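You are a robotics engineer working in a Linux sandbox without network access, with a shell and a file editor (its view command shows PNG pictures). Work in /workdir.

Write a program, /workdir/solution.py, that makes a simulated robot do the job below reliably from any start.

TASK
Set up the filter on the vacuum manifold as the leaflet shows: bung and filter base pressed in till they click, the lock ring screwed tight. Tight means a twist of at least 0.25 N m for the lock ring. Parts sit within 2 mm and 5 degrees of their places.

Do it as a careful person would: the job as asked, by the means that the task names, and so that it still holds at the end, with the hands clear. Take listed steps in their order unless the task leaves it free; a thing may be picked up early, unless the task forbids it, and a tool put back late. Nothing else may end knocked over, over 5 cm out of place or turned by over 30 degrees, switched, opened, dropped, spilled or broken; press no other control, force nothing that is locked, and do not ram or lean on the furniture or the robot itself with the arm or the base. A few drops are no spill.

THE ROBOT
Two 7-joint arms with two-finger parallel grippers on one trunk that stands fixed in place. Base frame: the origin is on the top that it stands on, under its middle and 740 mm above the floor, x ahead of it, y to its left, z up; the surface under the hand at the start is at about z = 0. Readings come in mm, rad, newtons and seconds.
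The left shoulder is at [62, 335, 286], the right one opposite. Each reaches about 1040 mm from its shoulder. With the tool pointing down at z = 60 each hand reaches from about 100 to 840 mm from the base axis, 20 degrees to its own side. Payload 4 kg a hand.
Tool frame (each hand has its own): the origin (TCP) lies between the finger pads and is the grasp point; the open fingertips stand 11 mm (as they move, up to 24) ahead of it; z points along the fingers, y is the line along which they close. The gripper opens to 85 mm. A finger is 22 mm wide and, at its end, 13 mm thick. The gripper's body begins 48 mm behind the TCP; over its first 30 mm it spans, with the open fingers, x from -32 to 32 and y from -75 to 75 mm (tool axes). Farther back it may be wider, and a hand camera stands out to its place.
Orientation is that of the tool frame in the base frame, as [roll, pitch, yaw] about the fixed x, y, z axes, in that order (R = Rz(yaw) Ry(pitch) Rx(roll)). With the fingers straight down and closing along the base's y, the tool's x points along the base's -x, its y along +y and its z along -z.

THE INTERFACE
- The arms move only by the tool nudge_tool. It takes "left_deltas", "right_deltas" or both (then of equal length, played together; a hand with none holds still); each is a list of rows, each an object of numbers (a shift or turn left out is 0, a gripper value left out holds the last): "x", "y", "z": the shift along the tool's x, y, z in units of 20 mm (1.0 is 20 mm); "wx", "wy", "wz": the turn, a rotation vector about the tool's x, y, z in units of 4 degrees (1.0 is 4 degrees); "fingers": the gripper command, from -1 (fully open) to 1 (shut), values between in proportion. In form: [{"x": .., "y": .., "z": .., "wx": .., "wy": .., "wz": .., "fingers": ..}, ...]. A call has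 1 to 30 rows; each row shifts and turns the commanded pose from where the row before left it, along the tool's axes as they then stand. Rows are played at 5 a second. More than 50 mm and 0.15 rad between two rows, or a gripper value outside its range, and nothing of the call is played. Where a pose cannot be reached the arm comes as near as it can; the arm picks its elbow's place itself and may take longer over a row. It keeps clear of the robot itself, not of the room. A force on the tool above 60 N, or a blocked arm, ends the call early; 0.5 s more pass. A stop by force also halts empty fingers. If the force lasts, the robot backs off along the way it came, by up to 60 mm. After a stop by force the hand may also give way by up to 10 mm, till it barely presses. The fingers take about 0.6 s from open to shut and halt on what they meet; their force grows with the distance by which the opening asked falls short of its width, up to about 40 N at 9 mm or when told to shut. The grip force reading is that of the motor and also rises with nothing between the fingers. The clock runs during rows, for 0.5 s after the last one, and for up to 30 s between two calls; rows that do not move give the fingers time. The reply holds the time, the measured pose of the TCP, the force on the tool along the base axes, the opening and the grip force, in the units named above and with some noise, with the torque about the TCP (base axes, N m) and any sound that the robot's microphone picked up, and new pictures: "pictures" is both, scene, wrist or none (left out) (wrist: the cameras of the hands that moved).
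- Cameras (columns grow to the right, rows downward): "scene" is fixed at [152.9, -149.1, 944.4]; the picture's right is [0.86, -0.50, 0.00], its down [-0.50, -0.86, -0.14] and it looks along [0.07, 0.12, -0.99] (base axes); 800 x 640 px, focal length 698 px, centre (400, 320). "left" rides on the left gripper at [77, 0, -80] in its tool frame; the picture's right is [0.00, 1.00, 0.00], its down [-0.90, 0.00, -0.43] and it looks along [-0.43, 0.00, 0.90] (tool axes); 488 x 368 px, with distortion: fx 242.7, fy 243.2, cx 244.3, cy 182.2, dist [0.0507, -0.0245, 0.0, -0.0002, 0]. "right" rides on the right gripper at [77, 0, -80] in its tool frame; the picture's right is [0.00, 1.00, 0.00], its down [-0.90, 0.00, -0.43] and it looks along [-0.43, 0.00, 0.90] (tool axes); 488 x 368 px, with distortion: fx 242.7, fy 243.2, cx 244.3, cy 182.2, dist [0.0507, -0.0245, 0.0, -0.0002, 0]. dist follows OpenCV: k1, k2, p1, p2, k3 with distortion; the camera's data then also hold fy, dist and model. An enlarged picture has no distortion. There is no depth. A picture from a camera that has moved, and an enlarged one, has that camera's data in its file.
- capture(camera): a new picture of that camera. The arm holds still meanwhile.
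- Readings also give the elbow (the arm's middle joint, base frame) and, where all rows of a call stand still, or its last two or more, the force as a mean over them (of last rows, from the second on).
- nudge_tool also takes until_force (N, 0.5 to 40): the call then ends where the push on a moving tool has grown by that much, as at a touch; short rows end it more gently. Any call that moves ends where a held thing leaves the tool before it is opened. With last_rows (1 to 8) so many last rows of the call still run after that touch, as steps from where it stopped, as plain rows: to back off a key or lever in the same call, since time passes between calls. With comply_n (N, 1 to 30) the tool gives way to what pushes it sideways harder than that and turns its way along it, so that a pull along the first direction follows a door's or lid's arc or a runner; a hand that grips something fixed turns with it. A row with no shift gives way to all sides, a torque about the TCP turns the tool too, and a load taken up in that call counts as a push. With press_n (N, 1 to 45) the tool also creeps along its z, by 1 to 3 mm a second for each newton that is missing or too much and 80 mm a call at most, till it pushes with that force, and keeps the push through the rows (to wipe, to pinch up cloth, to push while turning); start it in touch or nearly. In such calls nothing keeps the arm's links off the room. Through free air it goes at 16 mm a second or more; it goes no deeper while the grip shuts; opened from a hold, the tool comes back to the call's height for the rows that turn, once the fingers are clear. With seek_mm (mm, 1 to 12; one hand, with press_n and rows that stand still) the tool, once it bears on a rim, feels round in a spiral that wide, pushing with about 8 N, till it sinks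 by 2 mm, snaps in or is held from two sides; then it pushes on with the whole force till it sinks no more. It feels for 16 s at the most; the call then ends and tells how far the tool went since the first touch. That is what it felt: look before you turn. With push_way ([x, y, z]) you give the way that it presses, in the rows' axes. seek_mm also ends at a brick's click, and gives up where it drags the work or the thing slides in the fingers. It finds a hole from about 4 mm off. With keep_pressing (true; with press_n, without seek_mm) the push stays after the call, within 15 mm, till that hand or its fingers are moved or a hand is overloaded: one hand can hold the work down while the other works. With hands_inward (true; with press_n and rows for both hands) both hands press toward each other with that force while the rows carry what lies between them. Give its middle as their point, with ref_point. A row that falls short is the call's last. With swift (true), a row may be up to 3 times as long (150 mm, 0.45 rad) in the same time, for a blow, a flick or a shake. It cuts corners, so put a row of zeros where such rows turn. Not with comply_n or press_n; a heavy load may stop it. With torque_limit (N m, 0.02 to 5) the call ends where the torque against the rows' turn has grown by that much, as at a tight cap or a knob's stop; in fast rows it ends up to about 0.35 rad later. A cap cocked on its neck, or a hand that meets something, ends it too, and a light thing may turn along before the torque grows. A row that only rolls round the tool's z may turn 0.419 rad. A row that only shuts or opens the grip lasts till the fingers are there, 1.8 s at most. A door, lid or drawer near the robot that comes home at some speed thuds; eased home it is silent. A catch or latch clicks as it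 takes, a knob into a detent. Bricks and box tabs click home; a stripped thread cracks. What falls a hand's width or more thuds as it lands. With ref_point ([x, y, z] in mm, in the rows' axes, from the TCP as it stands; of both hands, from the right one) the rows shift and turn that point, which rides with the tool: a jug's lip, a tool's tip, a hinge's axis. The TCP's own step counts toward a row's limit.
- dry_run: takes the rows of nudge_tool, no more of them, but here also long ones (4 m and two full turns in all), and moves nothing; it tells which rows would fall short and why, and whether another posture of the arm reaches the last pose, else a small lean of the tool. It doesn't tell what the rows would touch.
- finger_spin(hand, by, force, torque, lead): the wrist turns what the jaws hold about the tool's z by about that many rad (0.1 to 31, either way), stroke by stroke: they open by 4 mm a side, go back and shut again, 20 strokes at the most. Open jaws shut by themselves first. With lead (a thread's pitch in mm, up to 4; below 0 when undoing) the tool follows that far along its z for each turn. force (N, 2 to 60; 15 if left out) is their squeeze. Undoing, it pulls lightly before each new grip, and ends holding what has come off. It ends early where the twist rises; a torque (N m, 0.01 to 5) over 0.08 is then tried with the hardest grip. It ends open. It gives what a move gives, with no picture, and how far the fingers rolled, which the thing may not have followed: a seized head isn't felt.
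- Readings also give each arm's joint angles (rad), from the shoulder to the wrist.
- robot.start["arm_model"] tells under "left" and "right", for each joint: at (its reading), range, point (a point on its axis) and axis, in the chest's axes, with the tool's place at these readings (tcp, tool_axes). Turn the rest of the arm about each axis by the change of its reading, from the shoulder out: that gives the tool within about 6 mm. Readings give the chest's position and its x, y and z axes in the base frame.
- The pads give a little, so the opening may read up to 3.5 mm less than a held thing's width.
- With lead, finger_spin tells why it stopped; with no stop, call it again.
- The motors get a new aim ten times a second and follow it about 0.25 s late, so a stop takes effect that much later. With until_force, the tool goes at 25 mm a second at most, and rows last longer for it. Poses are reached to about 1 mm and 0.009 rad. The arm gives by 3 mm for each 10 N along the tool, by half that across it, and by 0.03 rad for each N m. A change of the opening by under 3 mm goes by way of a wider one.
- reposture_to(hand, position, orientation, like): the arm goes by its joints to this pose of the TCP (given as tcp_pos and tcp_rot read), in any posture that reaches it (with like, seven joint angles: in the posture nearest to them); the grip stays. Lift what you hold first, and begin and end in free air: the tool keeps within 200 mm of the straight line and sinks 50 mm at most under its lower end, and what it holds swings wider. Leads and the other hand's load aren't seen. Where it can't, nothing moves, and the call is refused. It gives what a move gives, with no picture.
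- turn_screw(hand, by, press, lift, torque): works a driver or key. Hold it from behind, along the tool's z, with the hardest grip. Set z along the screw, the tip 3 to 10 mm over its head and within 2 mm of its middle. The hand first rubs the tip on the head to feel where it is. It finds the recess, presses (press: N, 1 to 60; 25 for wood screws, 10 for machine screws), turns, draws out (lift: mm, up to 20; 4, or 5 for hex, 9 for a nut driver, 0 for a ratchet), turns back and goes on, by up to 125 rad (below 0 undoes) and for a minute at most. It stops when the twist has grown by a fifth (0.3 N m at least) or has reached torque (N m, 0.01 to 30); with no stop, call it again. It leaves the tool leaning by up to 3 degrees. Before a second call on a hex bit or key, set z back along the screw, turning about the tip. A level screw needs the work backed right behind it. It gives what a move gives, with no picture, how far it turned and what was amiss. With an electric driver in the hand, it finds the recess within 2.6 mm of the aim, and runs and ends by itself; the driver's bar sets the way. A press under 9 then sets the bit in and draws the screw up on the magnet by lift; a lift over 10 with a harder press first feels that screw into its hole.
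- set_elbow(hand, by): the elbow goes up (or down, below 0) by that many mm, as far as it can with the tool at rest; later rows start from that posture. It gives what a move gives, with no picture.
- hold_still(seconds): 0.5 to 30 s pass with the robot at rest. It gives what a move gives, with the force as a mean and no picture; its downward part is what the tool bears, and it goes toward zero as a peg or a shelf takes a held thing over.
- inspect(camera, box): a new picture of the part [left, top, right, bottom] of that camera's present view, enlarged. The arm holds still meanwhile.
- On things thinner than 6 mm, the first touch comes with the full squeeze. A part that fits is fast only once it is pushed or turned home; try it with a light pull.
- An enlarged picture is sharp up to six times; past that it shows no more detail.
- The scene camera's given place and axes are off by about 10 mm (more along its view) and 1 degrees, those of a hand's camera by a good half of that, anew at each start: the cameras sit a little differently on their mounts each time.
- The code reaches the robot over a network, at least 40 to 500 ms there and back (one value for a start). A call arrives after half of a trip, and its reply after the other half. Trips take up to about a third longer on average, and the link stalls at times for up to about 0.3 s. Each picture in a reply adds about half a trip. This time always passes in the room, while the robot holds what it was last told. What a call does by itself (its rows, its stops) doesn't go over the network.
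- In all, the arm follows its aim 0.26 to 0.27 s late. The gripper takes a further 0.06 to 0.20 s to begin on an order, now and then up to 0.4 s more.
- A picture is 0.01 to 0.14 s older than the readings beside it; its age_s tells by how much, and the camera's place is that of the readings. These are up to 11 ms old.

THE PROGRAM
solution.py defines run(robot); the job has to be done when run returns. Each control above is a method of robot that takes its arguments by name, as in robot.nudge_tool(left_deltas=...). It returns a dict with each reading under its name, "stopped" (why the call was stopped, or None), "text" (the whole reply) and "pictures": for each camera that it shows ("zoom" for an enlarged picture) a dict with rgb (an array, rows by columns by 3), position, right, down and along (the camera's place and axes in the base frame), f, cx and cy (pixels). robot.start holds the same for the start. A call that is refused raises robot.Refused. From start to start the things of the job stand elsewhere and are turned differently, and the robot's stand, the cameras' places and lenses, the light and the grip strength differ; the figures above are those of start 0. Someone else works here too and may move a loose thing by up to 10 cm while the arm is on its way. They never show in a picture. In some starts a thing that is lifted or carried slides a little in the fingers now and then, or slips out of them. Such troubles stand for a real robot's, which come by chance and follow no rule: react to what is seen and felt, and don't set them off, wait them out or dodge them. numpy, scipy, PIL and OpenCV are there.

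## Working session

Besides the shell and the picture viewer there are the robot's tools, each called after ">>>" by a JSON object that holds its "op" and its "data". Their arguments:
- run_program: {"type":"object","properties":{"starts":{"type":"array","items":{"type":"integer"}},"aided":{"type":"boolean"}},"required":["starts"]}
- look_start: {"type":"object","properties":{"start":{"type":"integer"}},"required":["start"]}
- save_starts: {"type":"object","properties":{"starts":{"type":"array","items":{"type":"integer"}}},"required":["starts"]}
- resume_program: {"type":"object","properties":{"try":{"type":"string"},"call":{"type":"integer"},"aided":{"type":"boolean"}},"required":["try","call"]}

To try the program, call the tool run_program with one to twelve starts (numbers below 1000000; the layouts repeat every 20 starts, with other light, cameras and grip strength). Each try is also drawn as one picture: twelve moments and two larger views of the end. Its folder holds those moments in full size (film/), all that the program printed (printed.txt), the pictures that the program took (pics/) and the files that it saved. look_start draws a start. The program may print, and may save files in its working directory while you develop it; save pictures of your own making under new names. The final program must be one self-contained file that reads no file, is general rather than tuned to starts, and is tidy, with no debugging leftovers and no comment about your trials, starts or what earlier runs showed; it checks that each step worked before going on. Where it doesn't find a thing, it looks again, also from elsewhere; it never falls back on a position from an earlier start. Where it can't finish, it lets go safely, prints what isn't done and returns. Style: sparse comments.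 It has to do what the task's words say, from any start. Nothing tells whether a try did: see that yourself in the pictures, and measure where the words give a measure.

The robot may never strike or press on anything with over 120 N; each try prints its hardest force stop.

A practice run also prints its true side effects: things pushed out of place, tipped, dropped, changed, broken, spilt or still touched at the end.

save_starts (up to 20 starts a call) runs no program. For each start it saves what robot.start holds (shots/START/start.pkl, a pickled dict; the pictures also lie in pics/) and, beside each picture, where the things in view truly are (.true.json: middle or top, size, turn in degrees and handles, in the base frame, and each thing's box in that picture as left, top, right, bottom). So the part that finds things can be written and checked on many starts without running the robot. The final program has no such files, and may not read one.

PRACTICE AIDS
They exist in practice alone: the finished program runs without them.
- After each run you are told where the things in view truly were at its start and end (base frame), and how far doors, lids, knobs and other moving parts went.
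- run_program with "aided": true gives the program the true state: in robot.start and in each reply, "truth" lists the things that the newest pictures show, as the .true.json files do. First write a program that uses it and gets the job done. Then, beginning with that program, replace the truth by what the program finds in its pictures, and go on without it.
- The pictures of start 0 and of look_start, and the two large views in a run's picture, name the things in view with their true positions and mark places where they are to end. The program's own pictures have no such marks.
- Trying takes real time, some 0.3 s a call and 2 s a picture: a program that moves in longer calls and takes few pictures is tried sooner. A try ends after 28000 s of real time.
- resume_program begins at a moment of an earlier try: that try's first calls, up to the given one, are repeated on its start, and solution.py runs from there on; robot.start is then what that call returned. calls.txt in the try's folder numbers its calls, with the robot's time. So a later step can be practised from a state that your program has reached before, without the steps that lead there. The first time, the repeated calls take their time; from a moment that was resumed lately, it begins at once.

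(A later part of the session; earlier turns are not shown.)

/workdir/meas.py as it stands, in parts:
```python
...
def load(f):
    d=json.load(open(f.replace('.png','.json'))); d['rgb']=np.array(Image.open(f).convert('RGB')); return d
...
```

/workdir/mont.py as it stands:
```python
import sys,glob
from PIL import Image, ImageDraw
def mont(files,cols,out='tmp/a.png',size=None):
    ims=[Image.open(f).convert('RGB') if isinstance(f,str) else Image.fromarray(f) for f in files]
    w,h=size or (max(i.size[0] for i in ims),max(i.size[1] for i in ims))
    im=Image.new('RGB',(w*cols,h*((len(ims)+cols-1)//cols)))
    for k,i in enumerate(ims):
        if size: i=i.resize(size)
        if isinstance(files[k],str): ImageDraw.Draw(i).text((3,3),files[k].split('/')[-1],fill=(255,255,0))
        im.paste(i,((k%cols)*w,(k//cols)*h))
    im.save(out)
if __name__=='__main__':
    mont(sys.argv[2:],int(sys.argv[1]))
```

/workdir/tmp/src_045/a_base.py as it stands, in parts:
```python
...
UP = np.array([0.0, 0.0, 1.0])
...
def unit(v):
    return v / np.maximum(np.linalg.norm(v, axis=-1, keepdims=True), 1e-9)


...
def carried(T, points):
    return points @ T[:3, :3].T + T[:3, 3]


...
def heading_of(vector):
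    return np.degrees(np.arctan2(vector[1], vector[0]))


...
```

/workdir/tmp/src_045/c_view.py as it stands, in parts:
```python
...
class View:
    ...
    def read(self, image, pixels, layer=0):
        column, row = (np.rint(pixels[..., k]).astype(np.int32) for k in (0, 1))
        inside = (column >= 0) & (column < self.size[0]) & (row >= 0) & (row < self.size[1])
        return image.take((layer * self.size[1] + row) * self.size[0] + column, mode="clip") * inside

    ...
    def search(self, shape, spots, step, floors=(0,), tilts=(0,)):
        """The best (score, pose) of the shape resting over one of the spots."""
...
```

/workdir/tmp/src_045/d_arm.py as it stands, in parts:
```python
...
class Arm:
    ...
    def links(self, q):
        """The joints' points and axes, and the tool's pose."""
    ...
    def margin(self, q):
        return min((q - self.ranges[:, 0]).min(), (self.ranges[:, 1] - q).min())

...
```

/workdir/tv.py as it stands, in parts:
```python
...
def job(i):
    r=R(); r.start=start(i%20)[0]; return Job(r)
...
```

```bash
cd /workdir && sed -n '380,560p' runs/045_start85/log.txt | grep -v '^\[[^]]*\]  *\(shift\|fit\|search\)' | cut -c1-220; ls runs/045_start85 | head -30; ls runs/045_start85/film
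```

```text
[229 577s cpu191]   sink push -0.1 at [296.   84.8 166.3] over 0.0 F [ 0.09  0.17 -0.32] foot-axis [ -1.05   0.38 132.03] 0.1s
[229 577s cpu191] let_go right
[231 580s cpu191]   fingers right 69 -> 69.0 0.1 at [296.   84.9 166.3] F [-0.26 -0.03 -0.09] 0.0s
[232 581s cpu192]   plan right [309. 128. 256.] h75 t0 way [256] from q [ 0.56  0.62 -0.81  1.52  0.46  1.2  -0.13] 0.8s
[234 584s cpu192]   sits ring True [ 0.04 -0.04  0.25] tilt 0.2 1.5s
[234 584s cpu192] === step; stack ['bung', 'base', 'disc', 'funnel', 'ring'] ['snap', 'snap', 'pop']
[234 584s cpu193]   plan right [ 350. -240.  410.] h0 t0 way [410] from q [ 0.66  0.67 -0.79  1.26  0.46  1.4  -0.1 ] 0.6s
[235 589s cpu193] tighten
[235 589s cpu195]   plan left [325. 161. 113.] h-110 t72 way [408, 'J', 113] from q [-0.34  0.21  0.28  1.3  -0.06  1.64  0.61] 2.5s
[243 610s cpu195]   fingers left 0 -> 46.3 26.5 at [300.8  94.4  89.8] F [ 0.17 -0.25 -0.01] 0.0s
[243 610s cpu204]   plan right [354.  46. 190.] h146 t52 way [411, 'J', 190] from q [-0.16 -0.02 -0.44  1.55 -0.01  1.61 -0.28] 8.4s
[250 636s cpu204] screw right
[253 640s cpu204]   fingers right 53 -> 57.2 13.4 at [305.4  78.7 150.6] F [ 0.44  0.34 -0.09] 0.0s
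[254 644s cpu204]    twist -0.01 [ 0.02  0.04 -0.02] [ 0.04 -0.03 -0.01] [300.  75. 150.] h110 t52 [ 1.7  1.2 -0.6] [-0.5 -1.9  0.7]
[255 645s cpu204]   fingers right 66 -> 65.9 0.1 at [300.3  74.9 150.3] F [0.57 0.24 0.04] 0.0s
[258 650s cpu204]   fingers right 53 -> 56.8 13.3 at [305.6  79.4 150.4] F [-0.52 -0.62  0.48] 0.0s
[259 654s cpu204]    twist 0.02 [-0.04 -0.01  0.01] [ 0.09 -0.09 -0.03] [300.  76. 150.] h110 t52 [ 1.9 -0.4  0.3] [-0.5  0.6  0.9]
[260 655s cpu204]   fingers right 66 -> 66.3 0.0 at [300.3  75.6 150.1] F [ 0.47  0.01 -0.03] 0.0s
[263 660s cpu204]   fingers right 53 -> 57.7 13.4 at [305.5  79.3 149.8] F [0.47 0.11 0.16] 0.0s
[264 664s cpu204]    twist 0.01 [ 0.01  0.01 -0.03] [ 0.   -0.15 -0.05] [300.  75. 149.] h110 t52 [ 3.5 -0.4 -0.8] [-2.3 -0.1 -0.6]
[265 665s cpu204]   fingers right 66 -> 66.1 0.0 at [299.3  74.7 149.4] F [1.11 0.05 0.  ] 0.0s
[268 670s cpu204]   fingers right 53 -> 56.7 10.0 at [304.6  79.7 149.8] F [0.32 0.16 0.1 ] 0.0s
[269 674s cpu204]    twist 0.04 [-0.03  0.01  0.03] [ 0.    0.12 -0.05] [301.  76. 150.] h110 t52 [-1.2  0.4  1. ] [ 1.1  0.2 -0.5]
[270 675s cpu204]   fingers right 66 -> 66.5 0.2 at [301.3  76.  149.4] F [-0.51  0.08  0.01] 0.0s
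[273 680s cpu204]   fingers right 53 -> 57.7 13.5 at [305.3  79.6 149.7] F [-0.47 -0.71  0.27] 0.0s
[274 684s cpu204]    twist 0.04 [0.03 0.02 0.05] [ 0.05 -0.02 -0.02] [301.  76. 150.] h110 t52 [-0.5 -1.3  0.6] [-0.1  1.   1.1]
[275 686s cpu204]   fingers right 66 -> 66.1 0.0 at [300.6  76.2 149.5] F [-0.06 -0.01  0.12] 0.0s
[278 691s cpu204]   fingers right 53 -> 57.2 13.6 at [305.4  79.6 148.2] F [0.18 0.03 0.19] 0.0s
[279 695s cpu204]    twist 0.03 [-0.02  0.01  0.05] [0.   0.02 0.  ] [300.  76. 148.] h111 t52 [-1.4 -0.2  0.7] [ 2.4 -0.4  0.6]
[280 696s cpu204]   fingers right 66 -> 65.9 0.0 at [301.1  76.5 148.5] F [-0.6  -0.11 -0.47] 0.0s
[283 701s cpu204]   fingers right 53 -> 56.9 13.4 at [305.5  79.1 148.4] F [0.69 0.03 0.28] 0.0s
[284 705s cpu204]    twist 0.04 [-0.01  0.01  0.05] [-0.09 -0.09 -0.03] [300.  75. 148.] h110 t52 [ 0.8 -0.2  0. ] [-0.6  1.   2.2]
[285 706s cpu204]   fingers right 66 -> 66.6 0.1 at [299.5  74.8 149. ] F [ 0.53 -0.21 -1.07] 0.0s
[288 711s cpu204]   fingers right 53 -> 57.6 12.9 at [304.7  79.4 148. ] F [0.08 0.68 0.16] 0.0s
[289 715s cpu204]    twist 0.00 [0.   0.02 0.03] [0.02 0.03 0.03] [300.  76. 148.] h110 t52 [-0.5  0.1  0.8] [2.8 1.  0.8]
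[290 716s cpu204]   fingers right 66 -> 65.9 0.0 at [300.4  76.  147.7] F [-0.21  0.19 -0.09] 0.0s
[293 721s cpu204]   fingers right 53 -> 56.3 10.6 at [304.6  79.9 147.5] F [-0.13  0.02 -0.06] 0.0s
[294 725s cpu204]    twist 0.04 [0.04 0.02 0.08] [0.05 0.08 0.  ] [300.  76. 147.] h110 t52 [-2.9  1.5  1.8] [ 1.  -0.2  0.5]
[295 726s cpu204]   fingers right 66 -> 66.3 0.0 at [301.4  76.3 147.2] F [-0.65  0.36  0.44] 0.0s
[298 731s cpu204]   fingers right 53 -> 57.8 12.9 at [304.7  79.7 148.4] F [-0.21 -0.15  0.08] 0.0s
[299 736s cpu204]    twist 0.01 [0.   0.07 0.05] [0.01 0.04 0.03] [300.  76. 148.] h110 t52 [-3.3 -0.5  0.7] [1.2 0.3 0.9]
[300 736s cpu204]   fingers right 66 -> 65.9 0.1 at [300.6  76.2 148.1] F [-0.68  0.07  0.21] 0.0s
[303 741s cpu204]   fingers right 53 -> 57.2 13.1 at [305.5  79.5 147.3] F [-0.22 -0.19  0.22] 0.0s
[304 745s cpu204]    twist 0.01 [0.01 0.01 0.01] [ 0.08 -0.05 -0.01] [300.  75. 147.] h110 t52 [ 0.2  1.3 -0.4] [-0.2 -1.5 -0.2]
[305 746s cpu204]   fingers right 66 -> 65.6 0.1 at [300.   74.5 146.9] F [-0.25  0.34 -0.16] 0.0s
[308 751s cpu204]   fingers right 53 -> 57.1 12.7 at [304.7  79.4 147.2] F [ 0.17 -0.09 -0.03] 0.0s
[309 756s cpu204]    twist 0.04 [0.04 0.05 0.04] [ 0.01  0.04 -0.03] [300.  76. 147.] h110 t52 [-1.8 -0.9  0.1] [0.8 0.9 0.7]
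[310 756s cpu204]   fingers right 66 -> 65.7 0.0 at [300.6  76.4 146.9] F [-0.46  0.19  0.2 ] 0.0s
[313 761s cpu204]   fingers right 53 -> 57.6 13.1 at [305.2  79.1 147.4] F [0.5  0.76 0.21] 0.0s
[314 766s cpu204]    ! ['the right upper arm leant on something, up to 15 N']
[315 767s cpu204]    ! ['the right upper arm leant on something, up to 5 N']
[315 767s cpu204] FAILED in screw the right arm met something
[315 767s cpu204] back_out right
[316 768s cpu204]   fingers right 72 -> 72.2 0.0 at [300.7  75.4 147. ] F [ 0.03  0.18 -0.48] 0.0s
[317 771s cpu204] back_out left
[318 772s cpu204]   fingers left 64 -> 64.1 0.1 at [300.   94.5  89.9] F [-0.44  0.37  0.07] 0.0s
[319 774s cpu204] FAILED in tighten the right arm met something
[319 774s cpu204] === step; stack ['bung', 'base', 'disc', 'funnel', 'ring'] ['snap', 'snap', 'pop']
[319 774s cpu205]   plan left [400. 540. 410.] h-60 t0 way [410] from q [-0.75  1.14 -0.65  2.05 -0.51  0.94  2.58] 0.8s
[320 779s cpu206]   plan right [ 350. -240.  410.] h60 t0 way [410] from q [-0.06  0.61 -0.56  2.02 -0.89  0.8   2.27] 0.5s
[321 783s cpu206] tighten
[321 783s cpu207]   plan left [345. 146. 122.] h-128 t65 way [410, 270, 122] from q [-0.82  0.24 -0.37  1.28  0.09  1.65  1.52] 1.7s
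[327 800s cpu207]   fingers left 0 -> 46.4 26.8 at [303.1  92.7  90.4] F [-0.17  0.35  0.43] 0.0s
[327 800s cpu212]   plan right [354.  46. 190.] h146 t52 way [410, 'J', 190] from q [-0.04 -0.01 -0.33  1.54 -0.    1.61  0.76] 4.9s
[334 820s cpu212] screw right
[337 824s cpu212]   fingers right 53 -> 57.4 13.2 at [304.9  79.4 149.9] F [-0.37 -0.1   0.21] 0.0s
[338 828s cpu213]    twist 0.01 [0.02 0.05 0.01] [-0.02  0.    0.  ] [300.  76. 150.] h110 t52 [-0.3 -0.8  0.1] [0.1 2.  0. ]
[339 829s cpu213]   fingers right 66 -> 66.9 0.0 at [300.2  76.  149.5] F [-0.07 -0.13 -0.08] 0.0s
[342 834s cpu213]   fingers right 53 -> 57.5 12.8 at [305.2  79.2 150.7] F [ 0.34  0.64 -0.02] 0.0s
[343 838s cpu213]    twist 0.01 [0.   0.   0.01] [ 0.05  0.01 -0.01] [300.  75. 150.] h110 t52 [ 0.   0.3 -0.2] [0.5 0.9 0.6]
[344 840s cpu213]   fingers right 66 -> 66.3 0.1 at [300.4  75.4 150.2] F [-0.27  0.03  0.09] 0.0s
[347 845s cpu213]   fingers right 53 -> 56.3 10.8 at [305.5  79.5 150. ] F [-0.17 -0.44  0.01] 0.0s
[348 849s cpu213]    twist 0.01 [-0.04 -0.02  0.01] [ 0.04 -0.03 -0.01] [300.  76. 149.] h110 t52 [-0.4 -1.7  0.4] [0.  0.9 0.3]
[349 850s cpu213]   fingers right 66 -> 66.0 0.1 at [300.3  75.5 149.3] F [-0.07 -0.22  0.22] 0.0s
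[352 855s cpu213]   fingers right 53 -> 57.9 12.9 at [305.4  79.4 150.1] F [-0.31 -0.85  0.77] 0.0s
[353 859s cpu213]    twist 0.00 [-0.06  0.04  0.01] [ 0.05 -0.05  0.01] [300.  76. 150.] h110 t52 [ 0.5 -0.8  0.4] [ 0.1  0.7 -0.1]
[354 860s cpu213]   fingers right 66 -> 66.1 0.0 at [300.5  75.6 149.9] F [ 0.09 -0.09 -0.05] 0.0s
[357 866s cpu213]   fingers right 53 -> 57.0 13.5 at [304.8  79.8 148.8] F [ 0.08  0.26 -0.04] 0.0s
[358 870s cpu213]    twist 0.03 [-0.03  0.06  0.02] [-0.06 -0.04 -0.04] [300.  76. 149.] h110 t52 [ 0.1 -1.7  0.3] [-0.1  1.5  0.4]
[359 871s cpu213]   fingers right 66 -> 66.9 0.0 at [300.2  77.  149.2] F [-0.16 -0.07 -0.68] 0.0s
[362 876s cpu213]   fingers right 53 -> 57.2 13.3 at [305.1  79.1 148.8] F [0.25 0.38 0.15] 0.0s
[363 880s cpu213]    twist 0.01 [-0.08  0.04  0.03] [-0.03  0.04  0.  ] [301.  76. 149.] h110 t52 [-1.3 -0.5  0. ] [ 1.6 -0.3  2.2]
[364 881s cpu213]   fingers right 66 -> 65.4 0.2 at [301.1  75.6 149. ] F [-0.42 -0.13 -0.71] 0.0s
[367 886s cpu213]   fingers right 53 -> 57.9 12.9 at [305.5  79.4 148.9] F [-0.04 -0.19  0.25] 0.0s
[368 891s cpu213]    twist 0.02 [ 0.   -0.04  0.06] [0.03 0.01 0.01] [300.  75. 149.] h110 t52 [-0.3  1.2  0.1] [-0.3 -1.9  0.3]
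[369 893s cpu213]   fingers right 66 -> 66.2 0.1 at [300.   75.4 149.8] F [ 0.22  0.78 -1.05] 0.0s
[372 898s cpu213]   fingers right 53 -> 56.4 10.5 at [305.2  79.3 148.8] F [-0.79 -0.36  0.39] 0.0s
[373 902s cpu213]    twist 0.04 [0.   0.03 0.07] [0.02 0.04 0.  ] [301.  76. 148.] h110 t52 [-1.3 -0.6  0. ] [1.8 1.2 1. ]
[374 903s cpu213]   fingers right 66 -> 66.0 0.1 at [301.   75.9 148.3] F [-0.27 -0.04 -0.02] 0.0s
[377 908s cpu213]   fingers right 53 -> 57.4 13.1 at [305.4  79.4 147.2] F [-0.06 -0.27  0.04] 0.0s
[378 913s cpu213]    twist 0.05 [0.02 0.01 0.04] [ 0.06 -0.04 -0.06] [300.  75. 147.] h110 t52 [0.8 0.9 0.2] [-0.1 -1.3  1.8]
[379 914s cpu213]   fingers right 66 -> 66.0 0.0 at [300.1  75.  148.5] F [ 0.38  0.39 -1.07] 0.0s
[382 919s cpu213]   fingers right 53 -> 57.4 13.4 at [305.8  79.  148.7] F [-0.16 -0.22 -0.13] 0.0s
[383 923s cpu213]    twist -0.02 [-0.04  0.06 -0.04] [ 0.02 -0.03  0.  ] [300.  75. 148.] h110 t52 [0.5 1.3 0.2] [ 0.7  0.3 -0.2]
[384 924s cpu213]   fingers right 66 -> 65.4 0.0 at [300.3  75.  148.4] F [-0.1  -0.01  0.22] 0.0s
[387 929s cpu213]   fingers right 53 -> 57.3 13.0 at [305.1  79.2 147.1] F [0.08 0.28 0.08] 0.0s
[388 933s cpu213]    twist 0.03 [ 0.01 -0.01  0.05] [-0.02  0.01  0.  ] [301.  76. 147.] h110 t52 [-0.4  0.6  1. ] [ 0.5  1.  -0.3]
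[389 934s cpu213]   fingers right 66 -> 66.5 0.1 at [300.6  75.8 146.7] F [-0.07 -0.01  0.12] 0.0s
[392 939s cpu213]   fingers right 53 -> 57.9 13.2 at [305.5  79.3 147.4] F [ 0.19 -0.28 -0.09] 0.0s
[393 943s cpu213]    twist 0.01 [-0.01 -0.01 -0.04] [-0.01 -0.06 -0.06] [300.  75. 147.] h110 t52 [ 2.2 -0.5 -0.4] [-1.6  0.4 -0.4]
[394 944s cpu213]   fingers right 66 -> 65.9 0.2 at [299.1  75.1 147. ] F [ 0.73 -0.1  -0.05] 0.0s
[397 949s cpu213]   fingers right 53 -> 56.8 10.6 at [304.7  79.6 146.7] F [-0.31 -0.58  0.27] 0.0s
[398 954s cpu213]    twist -0.03 [-0.05  0.08 -0.04] [-0.04  0.1   0.02] [301.  76. 147.] h110 t52 [-1.1 -0.2  0. ] [2.4 0.  1.5]
[399 956s cpu213]   fingers right 66 -> 66.7 0.0 at [301.2  76.3 146.9] F [-0.18 -0.13 -0.82] 0.0s
[402 961s cpu213]   fingers right 53 -> 57.6 13.1 at [304.9  79.5 146.4] F [ 0.09 -0.12  0.25] 0.0s
[403 965s cpu213]    twist 0.04 [0.   0.04 0.06] [ 0.06 -0.02 -0.03] [300.  76. 146.] h110 t52 [-1.1 -0.5  0.9] [0.5 0.6 0.4]
[404 966s cpu213]    ! ['the right upper arm leant on something, up to 10 N']
[405 967s cpu213] FAILED in fingers the right arm met something
[405 967s cpu213] FAILED in screw the right arm met something
[405 967s cpu213] back_out right
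[406 968s cpu213]   fingers right 72 -> 71.8 0.0 at [300.7  76.3 146.3] F [-0.14  0.06 -0.28] 0.0s
[407 971s cpu213] back_out left
[408 972s cpu213]   fingers left 64 -> 64.5 0.1 at [303.4  92.1  90.2] F [ 0.18 -0.02  0.07] 0.0s
[409 975s cpu213] FAILED in tighten the right arm met something
[409 975s cpu213] === step; stack ['bung', 'base', 'disc', 'funnel', 'ring'] ['snap', 'snap', 'pop']
[409 975s cpu214]   plan left [400. 540. 410.] h-60 t0 way [410] from q [-0.49  1.06 -0.65  1.79 -0.34  1.17  2.4 ] 1.0s
[410 980s cpu215]   plan right [ 350. -240.  410.] h60 t0 way [410] from q [-0.11  0.61 -0.62  2.08 -0.95  0.73  2.3 ] 0.7s
[411 984s cpu215] tighten
[411 984s cpu218]   plan left [366. 122. 122.] h-152 t65 way [408, 200, 122] from q [-0.76  0.22 -0.27  1.29  0.06  1.64  1.55] 2.8s
[417 1001s cpu218]   fingers left 0 -> 46.9 26.8 at [305.8  89.8  90.7] F [-0.14  0.14  1.95] 0.0s
[417 1001s cpu222]   plan right [340.  30. 190.] h128 t52 way [410, 'J', 190] from q [-0.09 -0.01 -0.38  1.54  0.    1.62  0.75] 3.8s
[424 1020s cpu222] screw right
[427 1024s cpu222]   fingers right 53 -> 57.5 12.4 at [303.1  77.3 150.5] F [ 0.14 -0.15  0.35] 0.0s
[428 1029s cpu222]    twist -0.01 [-0.04  0.01 -0.01] [-0.04  0.01  0.01] [298.  76. 150.] h92 t52 [ 0.1  0.9 -1.7] [1.1 0.5 4. ]
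[429 1031s cpu222]   fingers right 66 -> 65.7 0.0 at [298.2  75.3 150.7] F [-0.06 -0.2  -0.89] 0.0s
[432 1036s cpu222]   fingers right 53 -> 56.3 10.9 at [303.1  77.3 150.5] F [0.81 0.42 0.54] 0.0s
[433 1040s cpu222]    twist 0.05 [0.01 0.05 0.08] [-0.03  0.08 -0.02] [298.  75. 150.] h92 t52 [-1.2  0.2  0.7] [0.4 0.3 3.2]
[434 1041s cpu222]   fingers right 66 -> 65.8 0.0 at [298.   75.  150.1] F [-0.59  0.04  0.1 ] 0.0s
[437 1046s cpu222]   fingers right 53 -> 57.5 13.1 at [303.3  77.8 149.5] F [-0.21 -0.51  0.36] 0.0s
[438 1050s cpu222]    twist -0.01 [ 0.01 -0.02 -0.01] [0.01 0.05 0.01] [298.  76. 149.] h92 t52 [-1.4 -0.6  0. ] [0.2 0.6 3.6]
[439 1051s cpu222]   fingers right 66 -> 66.3 0.1 at [298.3  75.6 149.1] F [-0.36  0.32 -0.17] 0.0s
[442 1056s cpu222]   fingers right 53 -> 57.2 12.9 at [303.2  77.6 149.4] F [-0.28 -0.23  0.08] 0.0s
[443 1059s cpu222]    ! ['stopped in row 9 (right hand): the torque grew by the amount asked; the commanded pose is now the measured one']
[444 1060s cpu222]   fingers right 66 -> 66.3 0.1 at [300.7  76.6 149.2] F [0.18 0.05 0.15] 0.0s
[447 1064s cpu222]   fingers right 0 -> 57.2 26.6 at [303.5  77.1 149.3] F [0.26 0.03 0.53] 0.0s
[448 1065s cpu222]    twist 0.04 [0.04 0.03 0.04] [-0.05 -0.05 -0.05] [303.  77. 149.] h127 t52 [0.37 0.39 0.46] [-0.6 -0.7 -0.1]
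[449 1067s cpu222]    twist 0.30 [ 0.01 -0.06  0.26] [ 0.03  0.02 -0.34] [303.  77. 149.] h127 t52 [0.04 0.48 0.7 ] [ 1.4 -0.5  1. ]
[450 1068s cpu222]    twist 0.32 [-0.02  0.02  0.3 ] [ 0.06 -0.03 -0.33] [303.  77. 149.] h126 t52 [0.48 0.46 0.37] [ 0.1 -0.4  1.4]
[451 1070s cpu222]    twist 0.33 [ 0.07 -0.03  0.33] [-0.05  0.   -0.32] [303.  77. 149.] h125 t52 [ 0.35  0.5  -0.05] [ 0.7 -1.2  0.9]
[452 1071s cpu222]    twist 0.40 [ 0.11 -0.05  0.39] [-0.02  0.06 -0.41] [303.  77. 149.] h124 t52 [0.56 0.46 0.52] [ 0.7 -0.9 -0.1]
[453 1072s cpu222]    twist 0.38 [ 0.1  -0.1   0.38] [ 0.01  0.03 -0.38] [302.  77. 149.] h124 t52 [0.68 0.69 0.07] [ 0.3 -0.7 -0.4]
[454 1074s cpu222]    twist 0.34 [-0.07  0.12  0.35] [ 0.01 -0.09 -0.34] [302.  76. 149.] h123 t52 [0.78 0.34 0.56] [-0.5 -0.7 -0.5]
[455 1075s cpu222]    twist 0.40 [ 0.16 -0.09  0.37] [ 0.    0.   -0.42] [302.  76. 149.] h122 t52 [1.01 0.58 0.47] [ 0.9 -0.6 -0.3]
[455 1075s cpu222] back_out right
[456 1076s cpu222]   fingers right 72 -> 72.3 0.1 at [302.1  76.4 149.4] F [0.63 0.4  0.06] 0.0s
[457 1079s cpu223]   plan right [ 350. -240.  410.] h60 t0 way [410] from q [ 0.26  0.59 -0.14  1.9  -0.95  1.1   2.4 ] 0.7s
[460 1085s cpu223]    ! ["stopped in row 3 (left hand): the force on the tool changed by as much as was asked; the commanded pose now lies on the row's line, as far along as th"]
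[466 1094s cpu223]   sink push 9.8 at [306.   89.8  90.9] over 7.9 F [-1.39  1.62 10.02] 0.0s
[467 1095s cpu223] back_out left
[468 1096s cpu223]   fingers left 64 -> 64.3 0.1 at [306.1  90.1  89.5] F [-0.15  0.27  0.5 ] 0.0s
[469 1098s cpu224]   plan left [252.  85. 256.] h180 t0 way [256, 256, 256] from q [-0.22  1.19 -0.7   1.4  -0.14  1.54  2.33] 1.6s
[471 1104s cpu225]   sits ring True [ 0.04  0.58 -0.24] tilt 0.2 2.2s
[471 1104s cpu225] === step; stack ['bung', 'base', 'disc', 'funnel', 'ring'] ['snap', 'snap', 'pop']
[471 1104s cpu226]   plan left [400. 540. 410.] h-60 t0 way [410] from q [ 0.04  0.16 -0.97  1.94  0.14  1.12  2.08] 0.5s
[472 1110s cpu226] click_bung
[472 1110s cpu226]   plan left [371. 135. 118.] h-146 t60 way [410, 200, 118] from q [-0.67  0.21 -0.15  1.29  0.03  1.64  1.58] 0.8s
[478 1125s cpu227]   fingers left 0 -> 33.7 26.4 at [317.2  98.9  80.3] F [ 0.14 -0.15  0.08] 0.0s
[480 1128s cpu227]    ! ['heard: snap', "stopped in row 3 (left hand): the force on the tool changed by as much as was asked; the commanded pose now lies on the row's line, as far along as th"]
calls.txt
film
film.png
log.txt
pics
printed.txt
solution.py
state0001.pkl
state0032.pkl
state0066.pkl
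state0086.pkl
state0132.pkl
state0165.pkl
state0197.pkl
state0234.pkl
state0319.pkl
state0409.pkl
state0471.pkl
state0487.pkl
v0001_notice.jpg
v0001_notice.pkl
v0006_notice.jpg
v0006_notice.pkl
v0008_notice.jpg
v0008_notice.pkl
v0009_port.jpg
v0009_port.pkl
v0011_port.jpg
v0011_port.pkl
v0013_port.jpg
00_0s.png
01_43s.png
02_94s.png
03_141s.png
04_177s.png
05_257s.png
06_370s.png
07_471s.png
08_584s.png
09_725s.png
10_1006s.png
11_1144s.png
```

```bash
cd /workdir && sed -n '1,3p;250,254p;312,316p' runs/045_start85/calls.txt | cut -c1-300; python3 - <<'E'
from mont import mont
mont(['runs/045_start85/film/09_725s.png','runs/045_start85/film/10_1006s.png'],2)
E
cat runs/045_start85/printed.txt | tail -20
```

```text
1 0.1 s inspect
2 14.1 s nudge_tool
3 23.7 s reposture_to
250 635.9 s nudge_tool
251 637.7 s nudge_tool
252 638.9 s nudge_tool
253 639.8 s nudge_tool
254 644.0 s nudge_tool
312 760.3 s nudge_tool
313 761.3 s nudge_tool
314 765.5 s nudge_tool
315 766.9 s nudge_tool
316 768.0 s nudge_tool
Trouble: the right arm met something.
Trouble: the right arm met something.
The filter is set up.
sounds ['snap', 'snap', 'pop', 'snap'] calls 488 pics 44 cpu 227 time 1144.0
```

View /workdir/tmp/a.png

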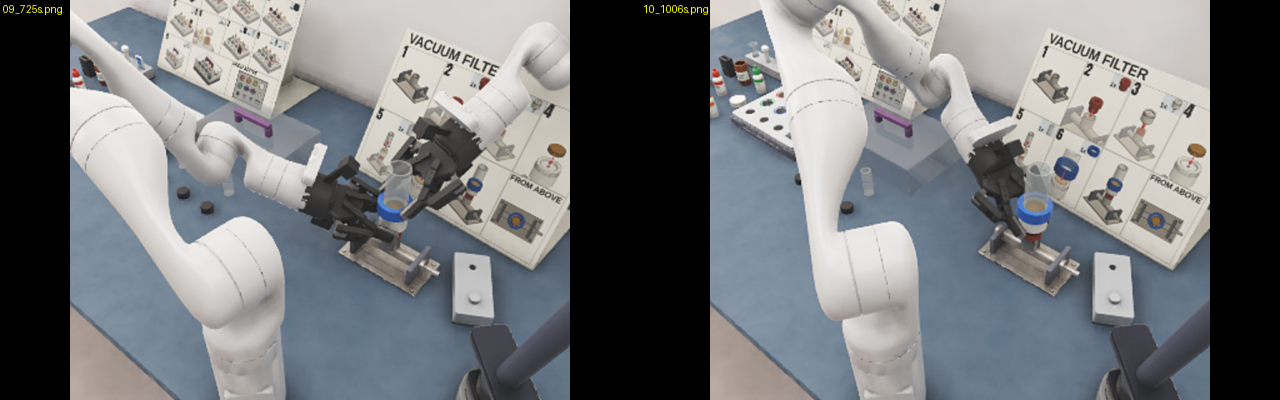

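```bash
cd /workdir && cat > t36.py <<'E'
from tv import *
j=job(85)
st=pickle.load(open('runs/045_start85/state0234.pkl','rb')); th=st[0]
M=th['manifold']; print(M, heading_of(M[:3,0])); print('leaflet',th['leaflet'][:3,3],heading_of(th['leaflet'][:3,0]))
a=j.arms[1]
for q in ([-0.06,0.61,-0.56,2.02,-0.89,0.8,2.27],[-0.11,0.61,-0.62,2.08,-0.95,0.73,2.3],[0.26,0.59,-0.14,1.9,-0.95,1.1,2.4]):
    P,_,T=a.links(np.array(q)); print(P[[1,3,5]].round(0).tolist(),T[:3,3]); print('  in M',carried(np.linalg.inv(M),P[[1,3,5]]).round(0).tolist())
print(a.ranges)
E
OMP_NUM_THREADS=1 python3 t36.py; cat runs/045_start85/pics/000_scene.json | head -40; ls runs/045_start85/pics | head
```

```text
[[ -0.7    0.72   0.   297.  ]
 [ -0.72  -0.7    0.    84.91]
 [  0.     0.     1.     0.  ]
 [  0.     0.     0.     1.  ]] -134.20503762195486
leaflet [414.   -25.66   0.  ] -50.11203522702363
[[60.0, -335.0, 286.0], [297.0, -351.0, 633.0], [422.0, -202.0, 385.0]] [327.36  21.35 193.15]
  in M [[467.0, 123.0, 286.0], [312.0, 304.0, 633.0], [118.0, 290.0, 385.0]]
[[59.0, -335.0, 286.0], [296.0, -363.0, 633.0], [406.0, -209.0, 381.0]] [321.32  21.33 192.72]
  in M [[467.0, 123.0, 286.0], [322.0, 311.0, 633.0], [135.0, 283.0, 381.0]]
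[[61.0, -335.0, 286.0], [287.0, -275.0, 636.0], [456.0, -181.0, 388.0]] [329.    27.17 197.18]
  in M [[466.0, 124.0, 286.0], [265.0, 244.0, 636.0], [80.0, 299.0, 388.0]]
[[-3.05  3.05]
 [-2.2   2.2 ]
 [-3.05  3.05]
 [ 0.03  2.53]
 [-3.05  3.05]
 [-2.04  2.04]
 [-3.05  3.05]]
{"position": [-338.5, 271.5, 746.9], "right": [-0.1113, -0.9938, 0.0], "down": [-0.675, 0.0756, -0.734], "along": [0.7294, -0.0817, -0.6792], "f": 862.5, "cx": 400.0, "cy": 320.0, "age_s": 0.085}000_left.json
000_left.png
000_right.json
000_right.png
000_scene.json
000_scene.png
001_zoom.json
001_zoom.png
009_zoom.json
009_zoom.png
```

View /workdir/runs/045_start85/film.png

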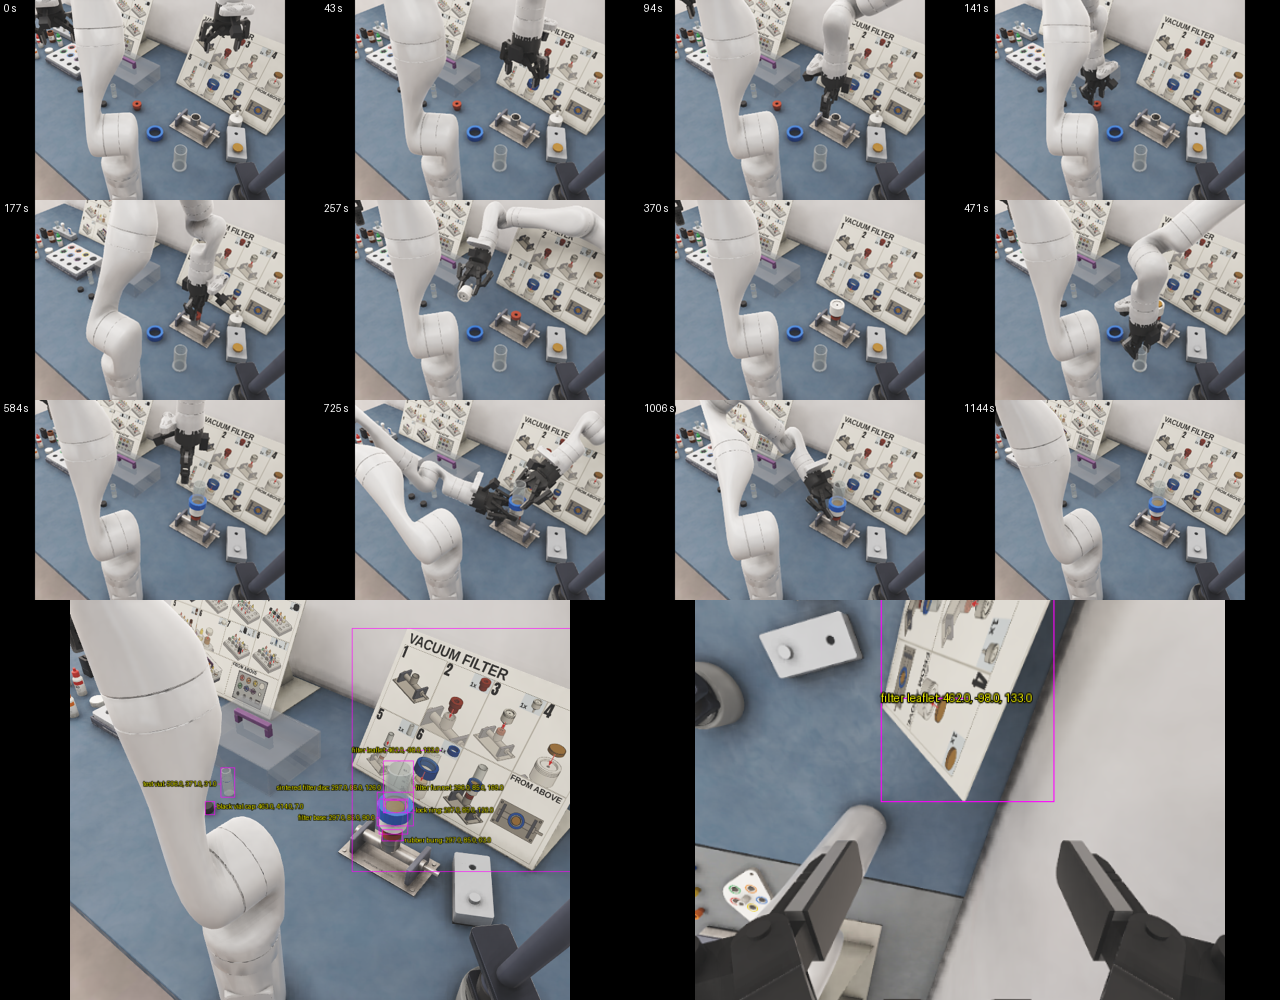

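```bash
cd /workdir && cat > t36.py <<'E'
from tv import *
import re
def swivel(a,q):
    P,_,T=a.links(np.array(q)); s,e,w=P[[1,3,5]]; way=unit(w-s); y=unit(np.cross(UP,way)); z=np.cross(way,y); d=e-s
    return np.degrees(np.arctan2(d@y,d@z)),e
for d in sorted(glob.glob('runs/04*_start*')+glob.glob('runs/03[89]_start*')):
    i=int(d.split('start')[1]); j=job(i)
    L=open(d+'/log.txt').read().split('\n')
    sts=sorted(glob.glob(d+'/state*.pkl'))
    if not sts: continue
    th=pickle.load(open(sts[-1],'rb'))[0]
    if 'manifold' not in th: continue
    M=th['manifold']
    for k,l in enumerate(L):
        m=re.search(r'\] screw (\w+)',l)
        if m:
            a=j.arms[m[1]=='right']; n=0
            for l2 in L[k:]:
                n+='fingers %s 53'%m[1] in l2
                m2=re.search(r'plan %s .* from q \[(.*)\]'%m[1],l2)
                if m2: q=np.array(m2[1].split(),float); sw,e=swivel(a,q); print(d,m[1],L[k-1].split('plan')[1][:60],'strokes',n,f'swivel {sw:.0f}',carried(np.linalg.inv(M),e).round(0),f'margin {a.margin(q):.2f}'); break
E
OMP_NUM_THREADS=1 python3 t36.py
```

```text
runs/038_start42 right  right [406. -77. 184.] h140 t58 way [184] from q [-0.38  0. strokes 30 swivel -25 [378.  27. 550.] margin 0.69
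runs/038_start43 left  left [375. 139. 184.] h-110 t58 way [184] from q [-0.41  0. strokes 31 swivel 20 [-382.  -25.  590.] margin 0.63
runs/038_start45 right  right [354.  46. 190.] h146 t52 way [410, 'J', 190] from q  strokes 29 swivel -24 [233. 328. 575.] margin 0.86
runs/038_start48 right  right [374.   5. 190.] h110 t52 way [190] from q [-1.12  0. strokes 31 swivel -33 [504. -23. 600.] margin 0.47
runs/038_start49 right  right [387. -89. 190.] h122 t52 way [190] from q [-1.31  0. strokes 32 swivel -96 [564.  35. 318.] margin 0.69
runs/038_start50 left  left [375. 139. 184.] h-110 t58 way [409, 409, 184] from q  strokes 31 swivel 38 [-462.  -36.  548.] margin 0.67
runs/039_start51 left  left [368.  41. 184.] h-104 t58 way [184] from q [-0.64  0. strokes 31 swivel 28 [-467.   -7.  582.] margin 0.60
runs/039_start52 left  left [382.  36. 184.] h-116 t58 way [184] from q [-0.09  0. strokes 31 swivel 11 [-374.   -0.  595.] margin 0.61
runs/039_start53 left  left [375. 139. 184.] h-110 t58 way [410, 410, 184] from q  strokes 31 swivel 35 [-448.  -38.  560.] margin 0.66
runs/039_start55 left  left [368.  41. 184.] h-104 t58 way [184] from q [-0.62  0. strokes 31 swivel 27 [-468.  -21.  591.] margin 0.53
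runs/039_start65 right  right [334.  26. 190.] h122 t52 way [413, 413, 190] from q  strokes 31 swivel -6 [265. 251. 636.] margin 0.56Traceback (most recent call last):
  File "/workdir/t36.py", line 8, in <module>
    L=open(d+'/log.txt').read().split('\n')
      ~~~~^^^^^^^^^^^^^^
FileNotFoundError: [Errno 2] No such file or directory: 'runs/040_start43/log.txt'
```

```bash
cd /workdir && sed -i "s#glob.glob('runs/04\*_start\*')+glob.glob('runs/03\[89\]_start\*')#glob.glob('runs/045_start*')#" t36.py && OMP_NUM_THREADS=1 python3 t36.py
```

```text
runs/045_start60 left  left [368.  41. 184.] h-104 t58 way [413, 270, 184] from q  strokes 31 swivel 29 [-475.  -16.  582.] margin 0.55
runs/045_start61 left  left [368. 141. 184.] h-104 t58 way [411, 270, 184] from q  strokes 31 swivel 26 [-427.  -45.  588.] margin 0.57
runs/045_start64 left  left [325. 189. 184.] h-110 t58 way [411, 'J', 184] from q  strokes 31 swivel 25 [-387.  -12.  594.] margin 0.56
runs/045_start66 left  left [282.  36. 184.] h-116 t58 way [408, 200, 184] from q  strokes 31 swivel 21 [-412.   83.  604.] margin 0.50Traceback (most recent call last):
  File "/workdir/t36.py", line 21, in <module>
    if m2: q=np.array(m2[1].split(),float); sw,e=swivel(a,q); print(d,m[1],L[k-1].split('plan')[1][:60],'strokes',n,f'swivel {sw:.0f}',carried(np.linalg.inv(M),e).round(0),f'margin {a.margin(q):.2f}'); break
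                                                                           ~~~~~~~~~~~~~~~~~~~~^^^
IndexError: list index out of range
```

```bash
cd /workdir && grep -n "heard\|=== step\|FAILED" runs/045_start78/log.txt | cut -c1-200 | head -40; n=$(grep -n "put_on" runs/045_start78/log.txt | head -1 | cut -d: -f1); sed -n "$n,$((n+60))p" runs/045_start78/log.txt | grep -v "  fit" | cut -c1-200
```

```text
4:[1 0s cpu10] === step; stack [] []
63:[30 102s cpu44] === step; stack [] []
107:[63 196s cpu72]    ! ['heard: pop']
115:[73 216s cpu72]    ! ['heard: snap', "stopped in row 10 (right hand): the force on the tool changed by as much as was asked; the commanded pose now lies on the row's line, as far along as "]
130:[84 234s cpu72] === step; stack ['bung'] ['pop', 'snap']
170:[112 310s cpu92]    ! ['heard: snap, pop']
180:[119 322s cpu92] === step; stack ['bung', 'base'] ['pop', 'snap', 'snap', 'pop']
229:[151 390s cpu106] === step; stack ['bung', 'base', 'disc'] ['pop', 'snap', 'snap', 'pop']
291:[183 473s cpu131] === step; stack ['bung', 'base', 'disc', 'funnel'] ['pop', 'snap', 'snap', 'pop']
337:[220 571s cpu148] === step; stack ['bung', 'base', 'disc', 'funnel', 'ring'] ['pop', 'snap', 'snap', 'pop']
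468:[417 1022s cpu159] === step; stack ['bung', 'base', 'disc', 'funnel', 'ring'] ['pop', 'snap', 'snap', 'pop']
472:[424 1047s cpu163]    ! ['heard: snap']
482:[431 1059s cpu163]    ! ['heard: pop']
484:[432 1061s cpu163]    ! ['heard: snap', "stopped in row 5 (left hand): the force on the tool changed by as much as was asked; the commanded pose now lies on the row's line, as far along as th"]
493:[438 1072s cpu163] FAILED in click_bung the bung didn't click
494:[438 1072s cpu163] === step; stack ['bung', 'base', 'disc', 'funnel', 'ring'] ['pop', 'snap', 'snap', 'pop', 'snap', 'pop', 'snap']
524:[466 1133s cpu168] FAILED in click_bung the bung didn't click
525:[466 1133s cpu168] === step; stack ['bung', 'base', 'disc', 'funnel', 'ring'] ['pop', 'snap', 'snap', 'pop', 'snap', 'pop', 'snap']
556:[493 1189s cpu172] FAILED in click_bung the bung didn't click
557:[493 1189s cpu172] === step; stack ['bung', 'base', 'disc', 'funnel', 'ring'] ['pop', 'snap', 'snap', 'pop', 'snap', 'pop', 'snap']
584:[518 1243s cpu175] FAILED in click_bung the bung didn't click
585:[518 1243s cpu175] === step; stack ['bung', 'base', 'disc', 'funnel', 'ring'] ['pop', 'snap', 'snap', 'pop', 'snap', 'pop', 'snap']
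611:[542 1296s cpu178] FAILED in click_bung the bung didn't click
612:[542 1296s cpu178] === step; stack ['bung', 'base', 'disc', 'funnel', 'ring'] ['pop', 'snap', 'snap', 'pop', 'snap', 'pop', 'snap']
641:[571 1362s cpu180] FAILED in click_bung the bung didn't click
642:[571 1362s cpu180] === step; stack ['bung', 'base', 'disc', 'funnel', 'ring'] ['pop', 'snap', 'snap', 'pop', 'snap', 'pop', 'snap']
656:[588 1408s cpu184]    ! ['heard: pop']
660:[590 1411s cpu184]    ! ['heard: snap']
669:[596 1422s cpu184] FAILED in click_bung the bung didn't click
670:[596 1422s cpu184] === step; stack ['bung', 'base', 'disc', 'funnel', 'ring'] ['pop', 'snap', 'snap', 'pop', 'snap', 'pop', 'snap', 'pop', 'snap']
685:[612 1460s cpu188]    ! ['heard: pop']
687:[613 1462s cpu188]    ! ['heard: snap', "stopped in row 3 (right hand): the force on the tool changed by as much as was asked; the commanded pose now lies on the row's line, as far along as t"]
702:[624 1481s cpu188] FAILED in click_bung the bung didn't click
703:[624 1481s cpu188] === step; stack ['bung', 'base', 'disc', 'funnel', 'ring'] ['pop', 'snap', 'snap', 'pop', 'snap', 'pop', 'snap', 'pop', 'snap', 'pop', 'snap']
732:[649 1535s cpu191] FAILED in click_bung the bung didn't click
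733:[649 1535s cpu191] === step; stack ['bung', 'base', 'disc', 'funnel', 'ring'] ['pop', 'snap', 'snap', 'pop', 'snap', 'pop', 'snap', 'pop', 'snap', 'pop', 'snap']
758:[672 1586s cpu194] FAILED in click_bung the bung didn't click
759:[672 1586s cpu194] === step; stack ['bung', 'base', 'disc', 'funnel', 'ring'] ['pop', 'snap', 'snap', 'pop', 'snap', 'pop', 'snap', 'pop', 'snap', 'pop', 'snap']
776:[689 1628s cpu197]    ! ['heard: pop']
778:[690 1630s cpu197]    ! ['heard: snap', "stopped in row 5 (left hand): the force on the tool changed by as much as was asked; the commanded pose now lies on the row's line, as far along as th"]
[43 158s cpu70] put_on right
[43 158s cpu71]   plan right [350.  70. 154.] h30 t0 way [154] from q [ 0.9   0.9  -0.81  1.44  0.69  1.09 -1.31] 1.1s
[46 163s cpu72]   gauge bung foot [-0.07 -0.   43.5 ] -> [-0.23 -0.34 43.55] turned 0.2
[52 176s cpu72]    ! ["stopped in row 14 (right hand): the force on the tool changed by as much as was asked; the commanded pose now lies on the row's line, as far along as "]
[52 176s cpu72]      shift [  0.   0. -12.] -> [350.4  70.5 101.5] [-1.33 -1.6   0.49] STOP
[53 177s cpu72]      shift [-0.35 -0.43 -0.7 ] -> [350.3  70.4 100.3] [ 0.2  -0.25 -0.15] 
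[54 179s cpu72]    ! ["stopped in row 4 (right hand): the force on the tool changed by as much as was asked; the commanded pose now lies on the row's line, as far along as t"]
[54 179s cpu72]      shift [ 0.   -0.   -9.75] -> [349.6  70.5  98.4] [ 0.1  0.  -0.9] STOP
[55 181s cpu72]      shift [ 0.  -0.  -0.7] -> [350.   70.4  97.6] [ 0.16 -0.83  0.09] 
[56 183s cpu72]    ! ["stopped in row 9 (right hand): the force on the tool changed by as much as was asked; the commanded pose now lies on the row's line, as far along as t"]
[56 183s cpu72]      shift [ 0.02 -0.24 -7.05] -> [349.5  69.8  92.7] [-0.7  0.1  0.5] STOP
[57 185s cpu72]      shift [-0.19 -0.   -0.7 ] -> [349.6  69.9  92.5] [ 0.34 -0.24  1.8 ] 
[58 186s cpu72]      shift [ 0.  -0.  -0.7] -> [349.6  69.9  92.4] [-0.07  0.06  2.75] 
[59 188s cpu72]      shift [-0.  -0.  -0.7] -> [350.   69.9  91.4] [0.25 0.06 2.68] 
[60 190s cpu72]      shift [ 0.  -0.  -0.7] -> [350.   69.9  91.4] [-0.27 -0.43  4.75] 
[61 191s cpu72]      shift [-0.09 -0.14 -0.7 ] -> [350.   69.9  91.4] [ 0.61 -2.29  6.66] 
[62 193s cpu72]      shift [ 0.14 -0.6  -0.7 ] -> [349.9  69.9  91.4] [ 0.65 -0.46  8.22] 
[62 193s cpu72]   sink push 8.4 at [349.9  69.9  91.4] over 4.3 F [ 0.65 -0.46  8.22] foot-axis [-0.16  0.3  47.85] 0.1s
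[63 196s cpu72]    ! ['heard: pop']
[65 198s cpu72]   gauge bung foot [-0.23 -0.34 43.55] -> [-0.43 -0.41 43.73] turned 0.2
[71 212s cpu72]    ! ["stopped in row 15 (right hand): the force on the tool changed by as much as was asked; the commanded pose now lies on the row's line, as far along as "]
[71 212s cpu72]      shift [  0.   0. -12.] -> [350.3  69.2 100.6] [-1.8   1.21 -0.26] STOP
[72 214s cpu72]      shift [-0.39  0.28 -0.7 ] -> [350.3  69.2 100.6] [-0.51  0.9  -0.03] 
[73 216s cpu72]    ! ['heard: snap', "stopped in row 10 (right hand): the force on the tool changed by as much as was asked; the commanded pose now lies on the row's line, as far along as "]
[73 216s cpu72]      shift [-0.07  0.21 -9.87] -> [350.   69.8  91.3] [ 1.3  1.2 -1.7] STOP
[74 218s cpu72]      shift [ 0.39  0.28 -0.7 ] -> [350.   69.8  91.3] [-0.45  2.01 -0.3 ] 
[75 220s cpu72]      shift [-0.05  0.48 -0.57] -> [350.   69.8  91.3] [-1.26  2.02 -0.1 ] 
[76 221s cpu72]    ! ["stopped in row 2 (right hand): the force on the tool changed by as much as was asked; the commanded pose now lies on the row's line, as far along as t"]
[76 221s cpu72]      shift [-0.26  0.49 -0.57] -> [350.   69.8  91.3] [-0.3 -0.2  0.2] STOP
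[77 222s cpu72]      shift [-0.  -0.  -0.7] -> [350.   69.8  91.3] [-0.58 -0.36  2.21] 
[78 224s cpu72]      shift [-0.  -0.  -0.7] -> [350.   69.8  91.3] [-0.58 -0.45  2.45] 
[79 226s cpu72]      shift [-0.08 -0.13 -0.7 ] -> [349.9  69.8  91.3] [-0.9  -1.44  4.42] 
[80 227s cpu72]      shift [-0.17 -0.38 -0.7 ] -> [349.9  69.8  91.3] [-1.17 -1.81  6.61] 
[81 229s cpu72]      shift [-0.23 -0.47 -0.7 ] -> [349.9  69.8  91.3] [-1.56 -2.66  8.43] 
[81 229s cpu72]   sink push 8.8 at [349.9  69.8  91.3] over 4.1 F [-1.56 -2.66  8.43] foot-axis [-0.06  0.25 47.57] 0.1s
[81 229s cpu72] let_go right
[82 230s cpu72]      shift [-0.47 -0.8   2.63] -> [349.9  69.8  91.3] [ 0.34 -0.04  3.67] 
[83 232s cpu72]   fingers right 46 -> 45.9 0.0 at [349.9  69.8  91.3] F [-0.12 -0.03  0.12] 0.0s
[84 234s cpu72] === step; stack ['bung'] ['pop', 'snap']
[84 234s cpu73]   plan right [ 400. -540.  410.] h0 t0 way [410] from q [ 0.46  0.77 -0.84  1.59  0.65  1.07 -0.96] 0.6s
[86 240s cpu76]    search base 0.78 [209.57   2.59  36.  ] tilt 0 1.7s 
[86 240s cpu78]    search base 0.22 [ 372.62 -143.21   66.  ] tilt 0 0.9s 
[86 240s cpu78]   noticed ['stand', 'base', 'disc', 'funnel', 'ring']
[86 240s cpu78] take base
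[86 240s cpu84]   plan left [210.   3. 120.] h-15 t0 way [120] from q [-0.12  0.22  0.59  1.31 -0.12  1.65  0.69] 5.6s
[86 240s cpu85]   plan left [210.   3. 250.] h-15 t0 way [250] from q [-0.12  0.22  0.59  1.31 -0.12  1.65  0.69] 1.7s
[88 258s cpu87]    search base 0.81 [208.93   4.46  36.  ] tilt 0 1.0s 
[88 258s cpu88]   noticed ['base', 'ring']
```

```bash
cd /workdir && for d in runs/03[89]_* runs/04[45]_*; do [ -f $d/log.txt ] && echo $d $(grep -o "heard: [a-z, ]*\|\] put_on\|\] tighten\|\] click_bung\|\] take [a-z]*" $d/log.txt | sed 's/heard: /*/; s/\] //; s/take //' | tr '\n' ' ' | cut -c1-250); done
```

```text
runs/038_start42 bung put_on *snap base put_on *snap, pop disc put_on funnel put_on ring put_on tighten click_bung *snap
runs/038_start43 bung put_on *snap base put_on *snap, pop disc put_on funnel put_on ring put_on tighten click_bung *snap
runs/038_start45 bung bung put_on *snap base base base base base base base put_on *pop *snap *pop disc put_on *snap *snap disc *pop put_on funnel put_on ring put_on tighten click_bung *snap
runs/038_start48 bung put_on *snap base put_on *snap, pop disc put_on funnel put_on ring put_on tighten click_bung *snap
runs/038_start49 bung put_on *snap base put_on *snap, pop disc put_on funnel put_on ring put_on tighten click_bung *snap
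runs/038_start50 bung put_on *snap base put_on *snap, pop disc put_on funnel put_on ring put_on tighten click_bung *snap
runs/039_start51 bung bung put_on *snap base put_on *snap, pop disc put_on funnel put_on ring put_on tighten click_bung *snap
runs/039_start52 bung put_on *snap base put_on *snap, pop disc put_on funnel put_on ring put_on ring put_on tighten click_bung *snap
runs/039_start53 bung put_on *snap base put_on *snap, pop disc put_on funnel put_on ring put_on tighten click_bung *snap
runs/039_start54 bung put_on *snap base base base base base base base base base base base
runs/039_start55 bung put_on *snap base put_on *snap, pop disc put_on funnel put_on ring put_on tighten click_bung *snap
runs/039_start65 bung put_on *snap base base put_on base put_on base put_on base put_on base put_on *snap *pop disc put_on funnel funnel put_on ring put_on tighten click_bung *snap
runs/044_start54 base funnel base base base base base base base put_on *snap *snap, pop disc put_on funnel put_on ring put_on tighten
runs/045_start60 bung put_on *snap base put_on *snap *pop disc put_on funnel put_on ring put_on tighten click_bung *snap
runs/045_start61 bung put_on *snap base put_on *snap, pop disc put_on funnel put_on ring put_on tighten click_bung *snap
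runs/045_start64 bung put_on *snap base put_on *snap, pop disc put_on funnel put_on ring put_on tighten click_bung *snap
runs/045_start66 bung bung put_on *snap base put_on *snap disc put_on *pop funnel put_on ring put_on tighten click_bung *snap
runs/045_start67 bung put_on *snap base put_on *snap, pop disc put_on funnel put_on ring put_on tighten click_bung *snap
runs/045_start72 bung put_on *snap base put_on *snap, pop disc put_on funnel put_on ring put_on tighten click_bung *snap
runs/045_start74 bung put_on *snap base put_on *snap, pop disc put_on funnel put_on ring put_on tighten click_bung *snap
runs/045_start76 bung put_on *snap base put_on *thud base base base base base base base base base base
runs/045_start77 bung put_on *snap base put_on *snap, pop disc put_on funnel put_on ring put_on tighten click_bung *snap
runs/045_start78 bung put_on *pop *snap base put_on *snap, pop disc put_on funnel put_on ring put_on tighten click_bung *snap *pop *snap click_bung click_bung click_bung click_bung click_bung click_bung *pop *snap click_bung *pop *snap click_bung click_bung click_bun
runs/045_start79 bung put_on *snap base base put_on *snap, pop disc put_on funnel put_on ring put_on tighten click_bung *snap
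runs/045_start85 bung put_on *snap base base put_on *snap, pop disc put_on funnel put_on ring put_on tighten tighten tighten click_bung *snap
```

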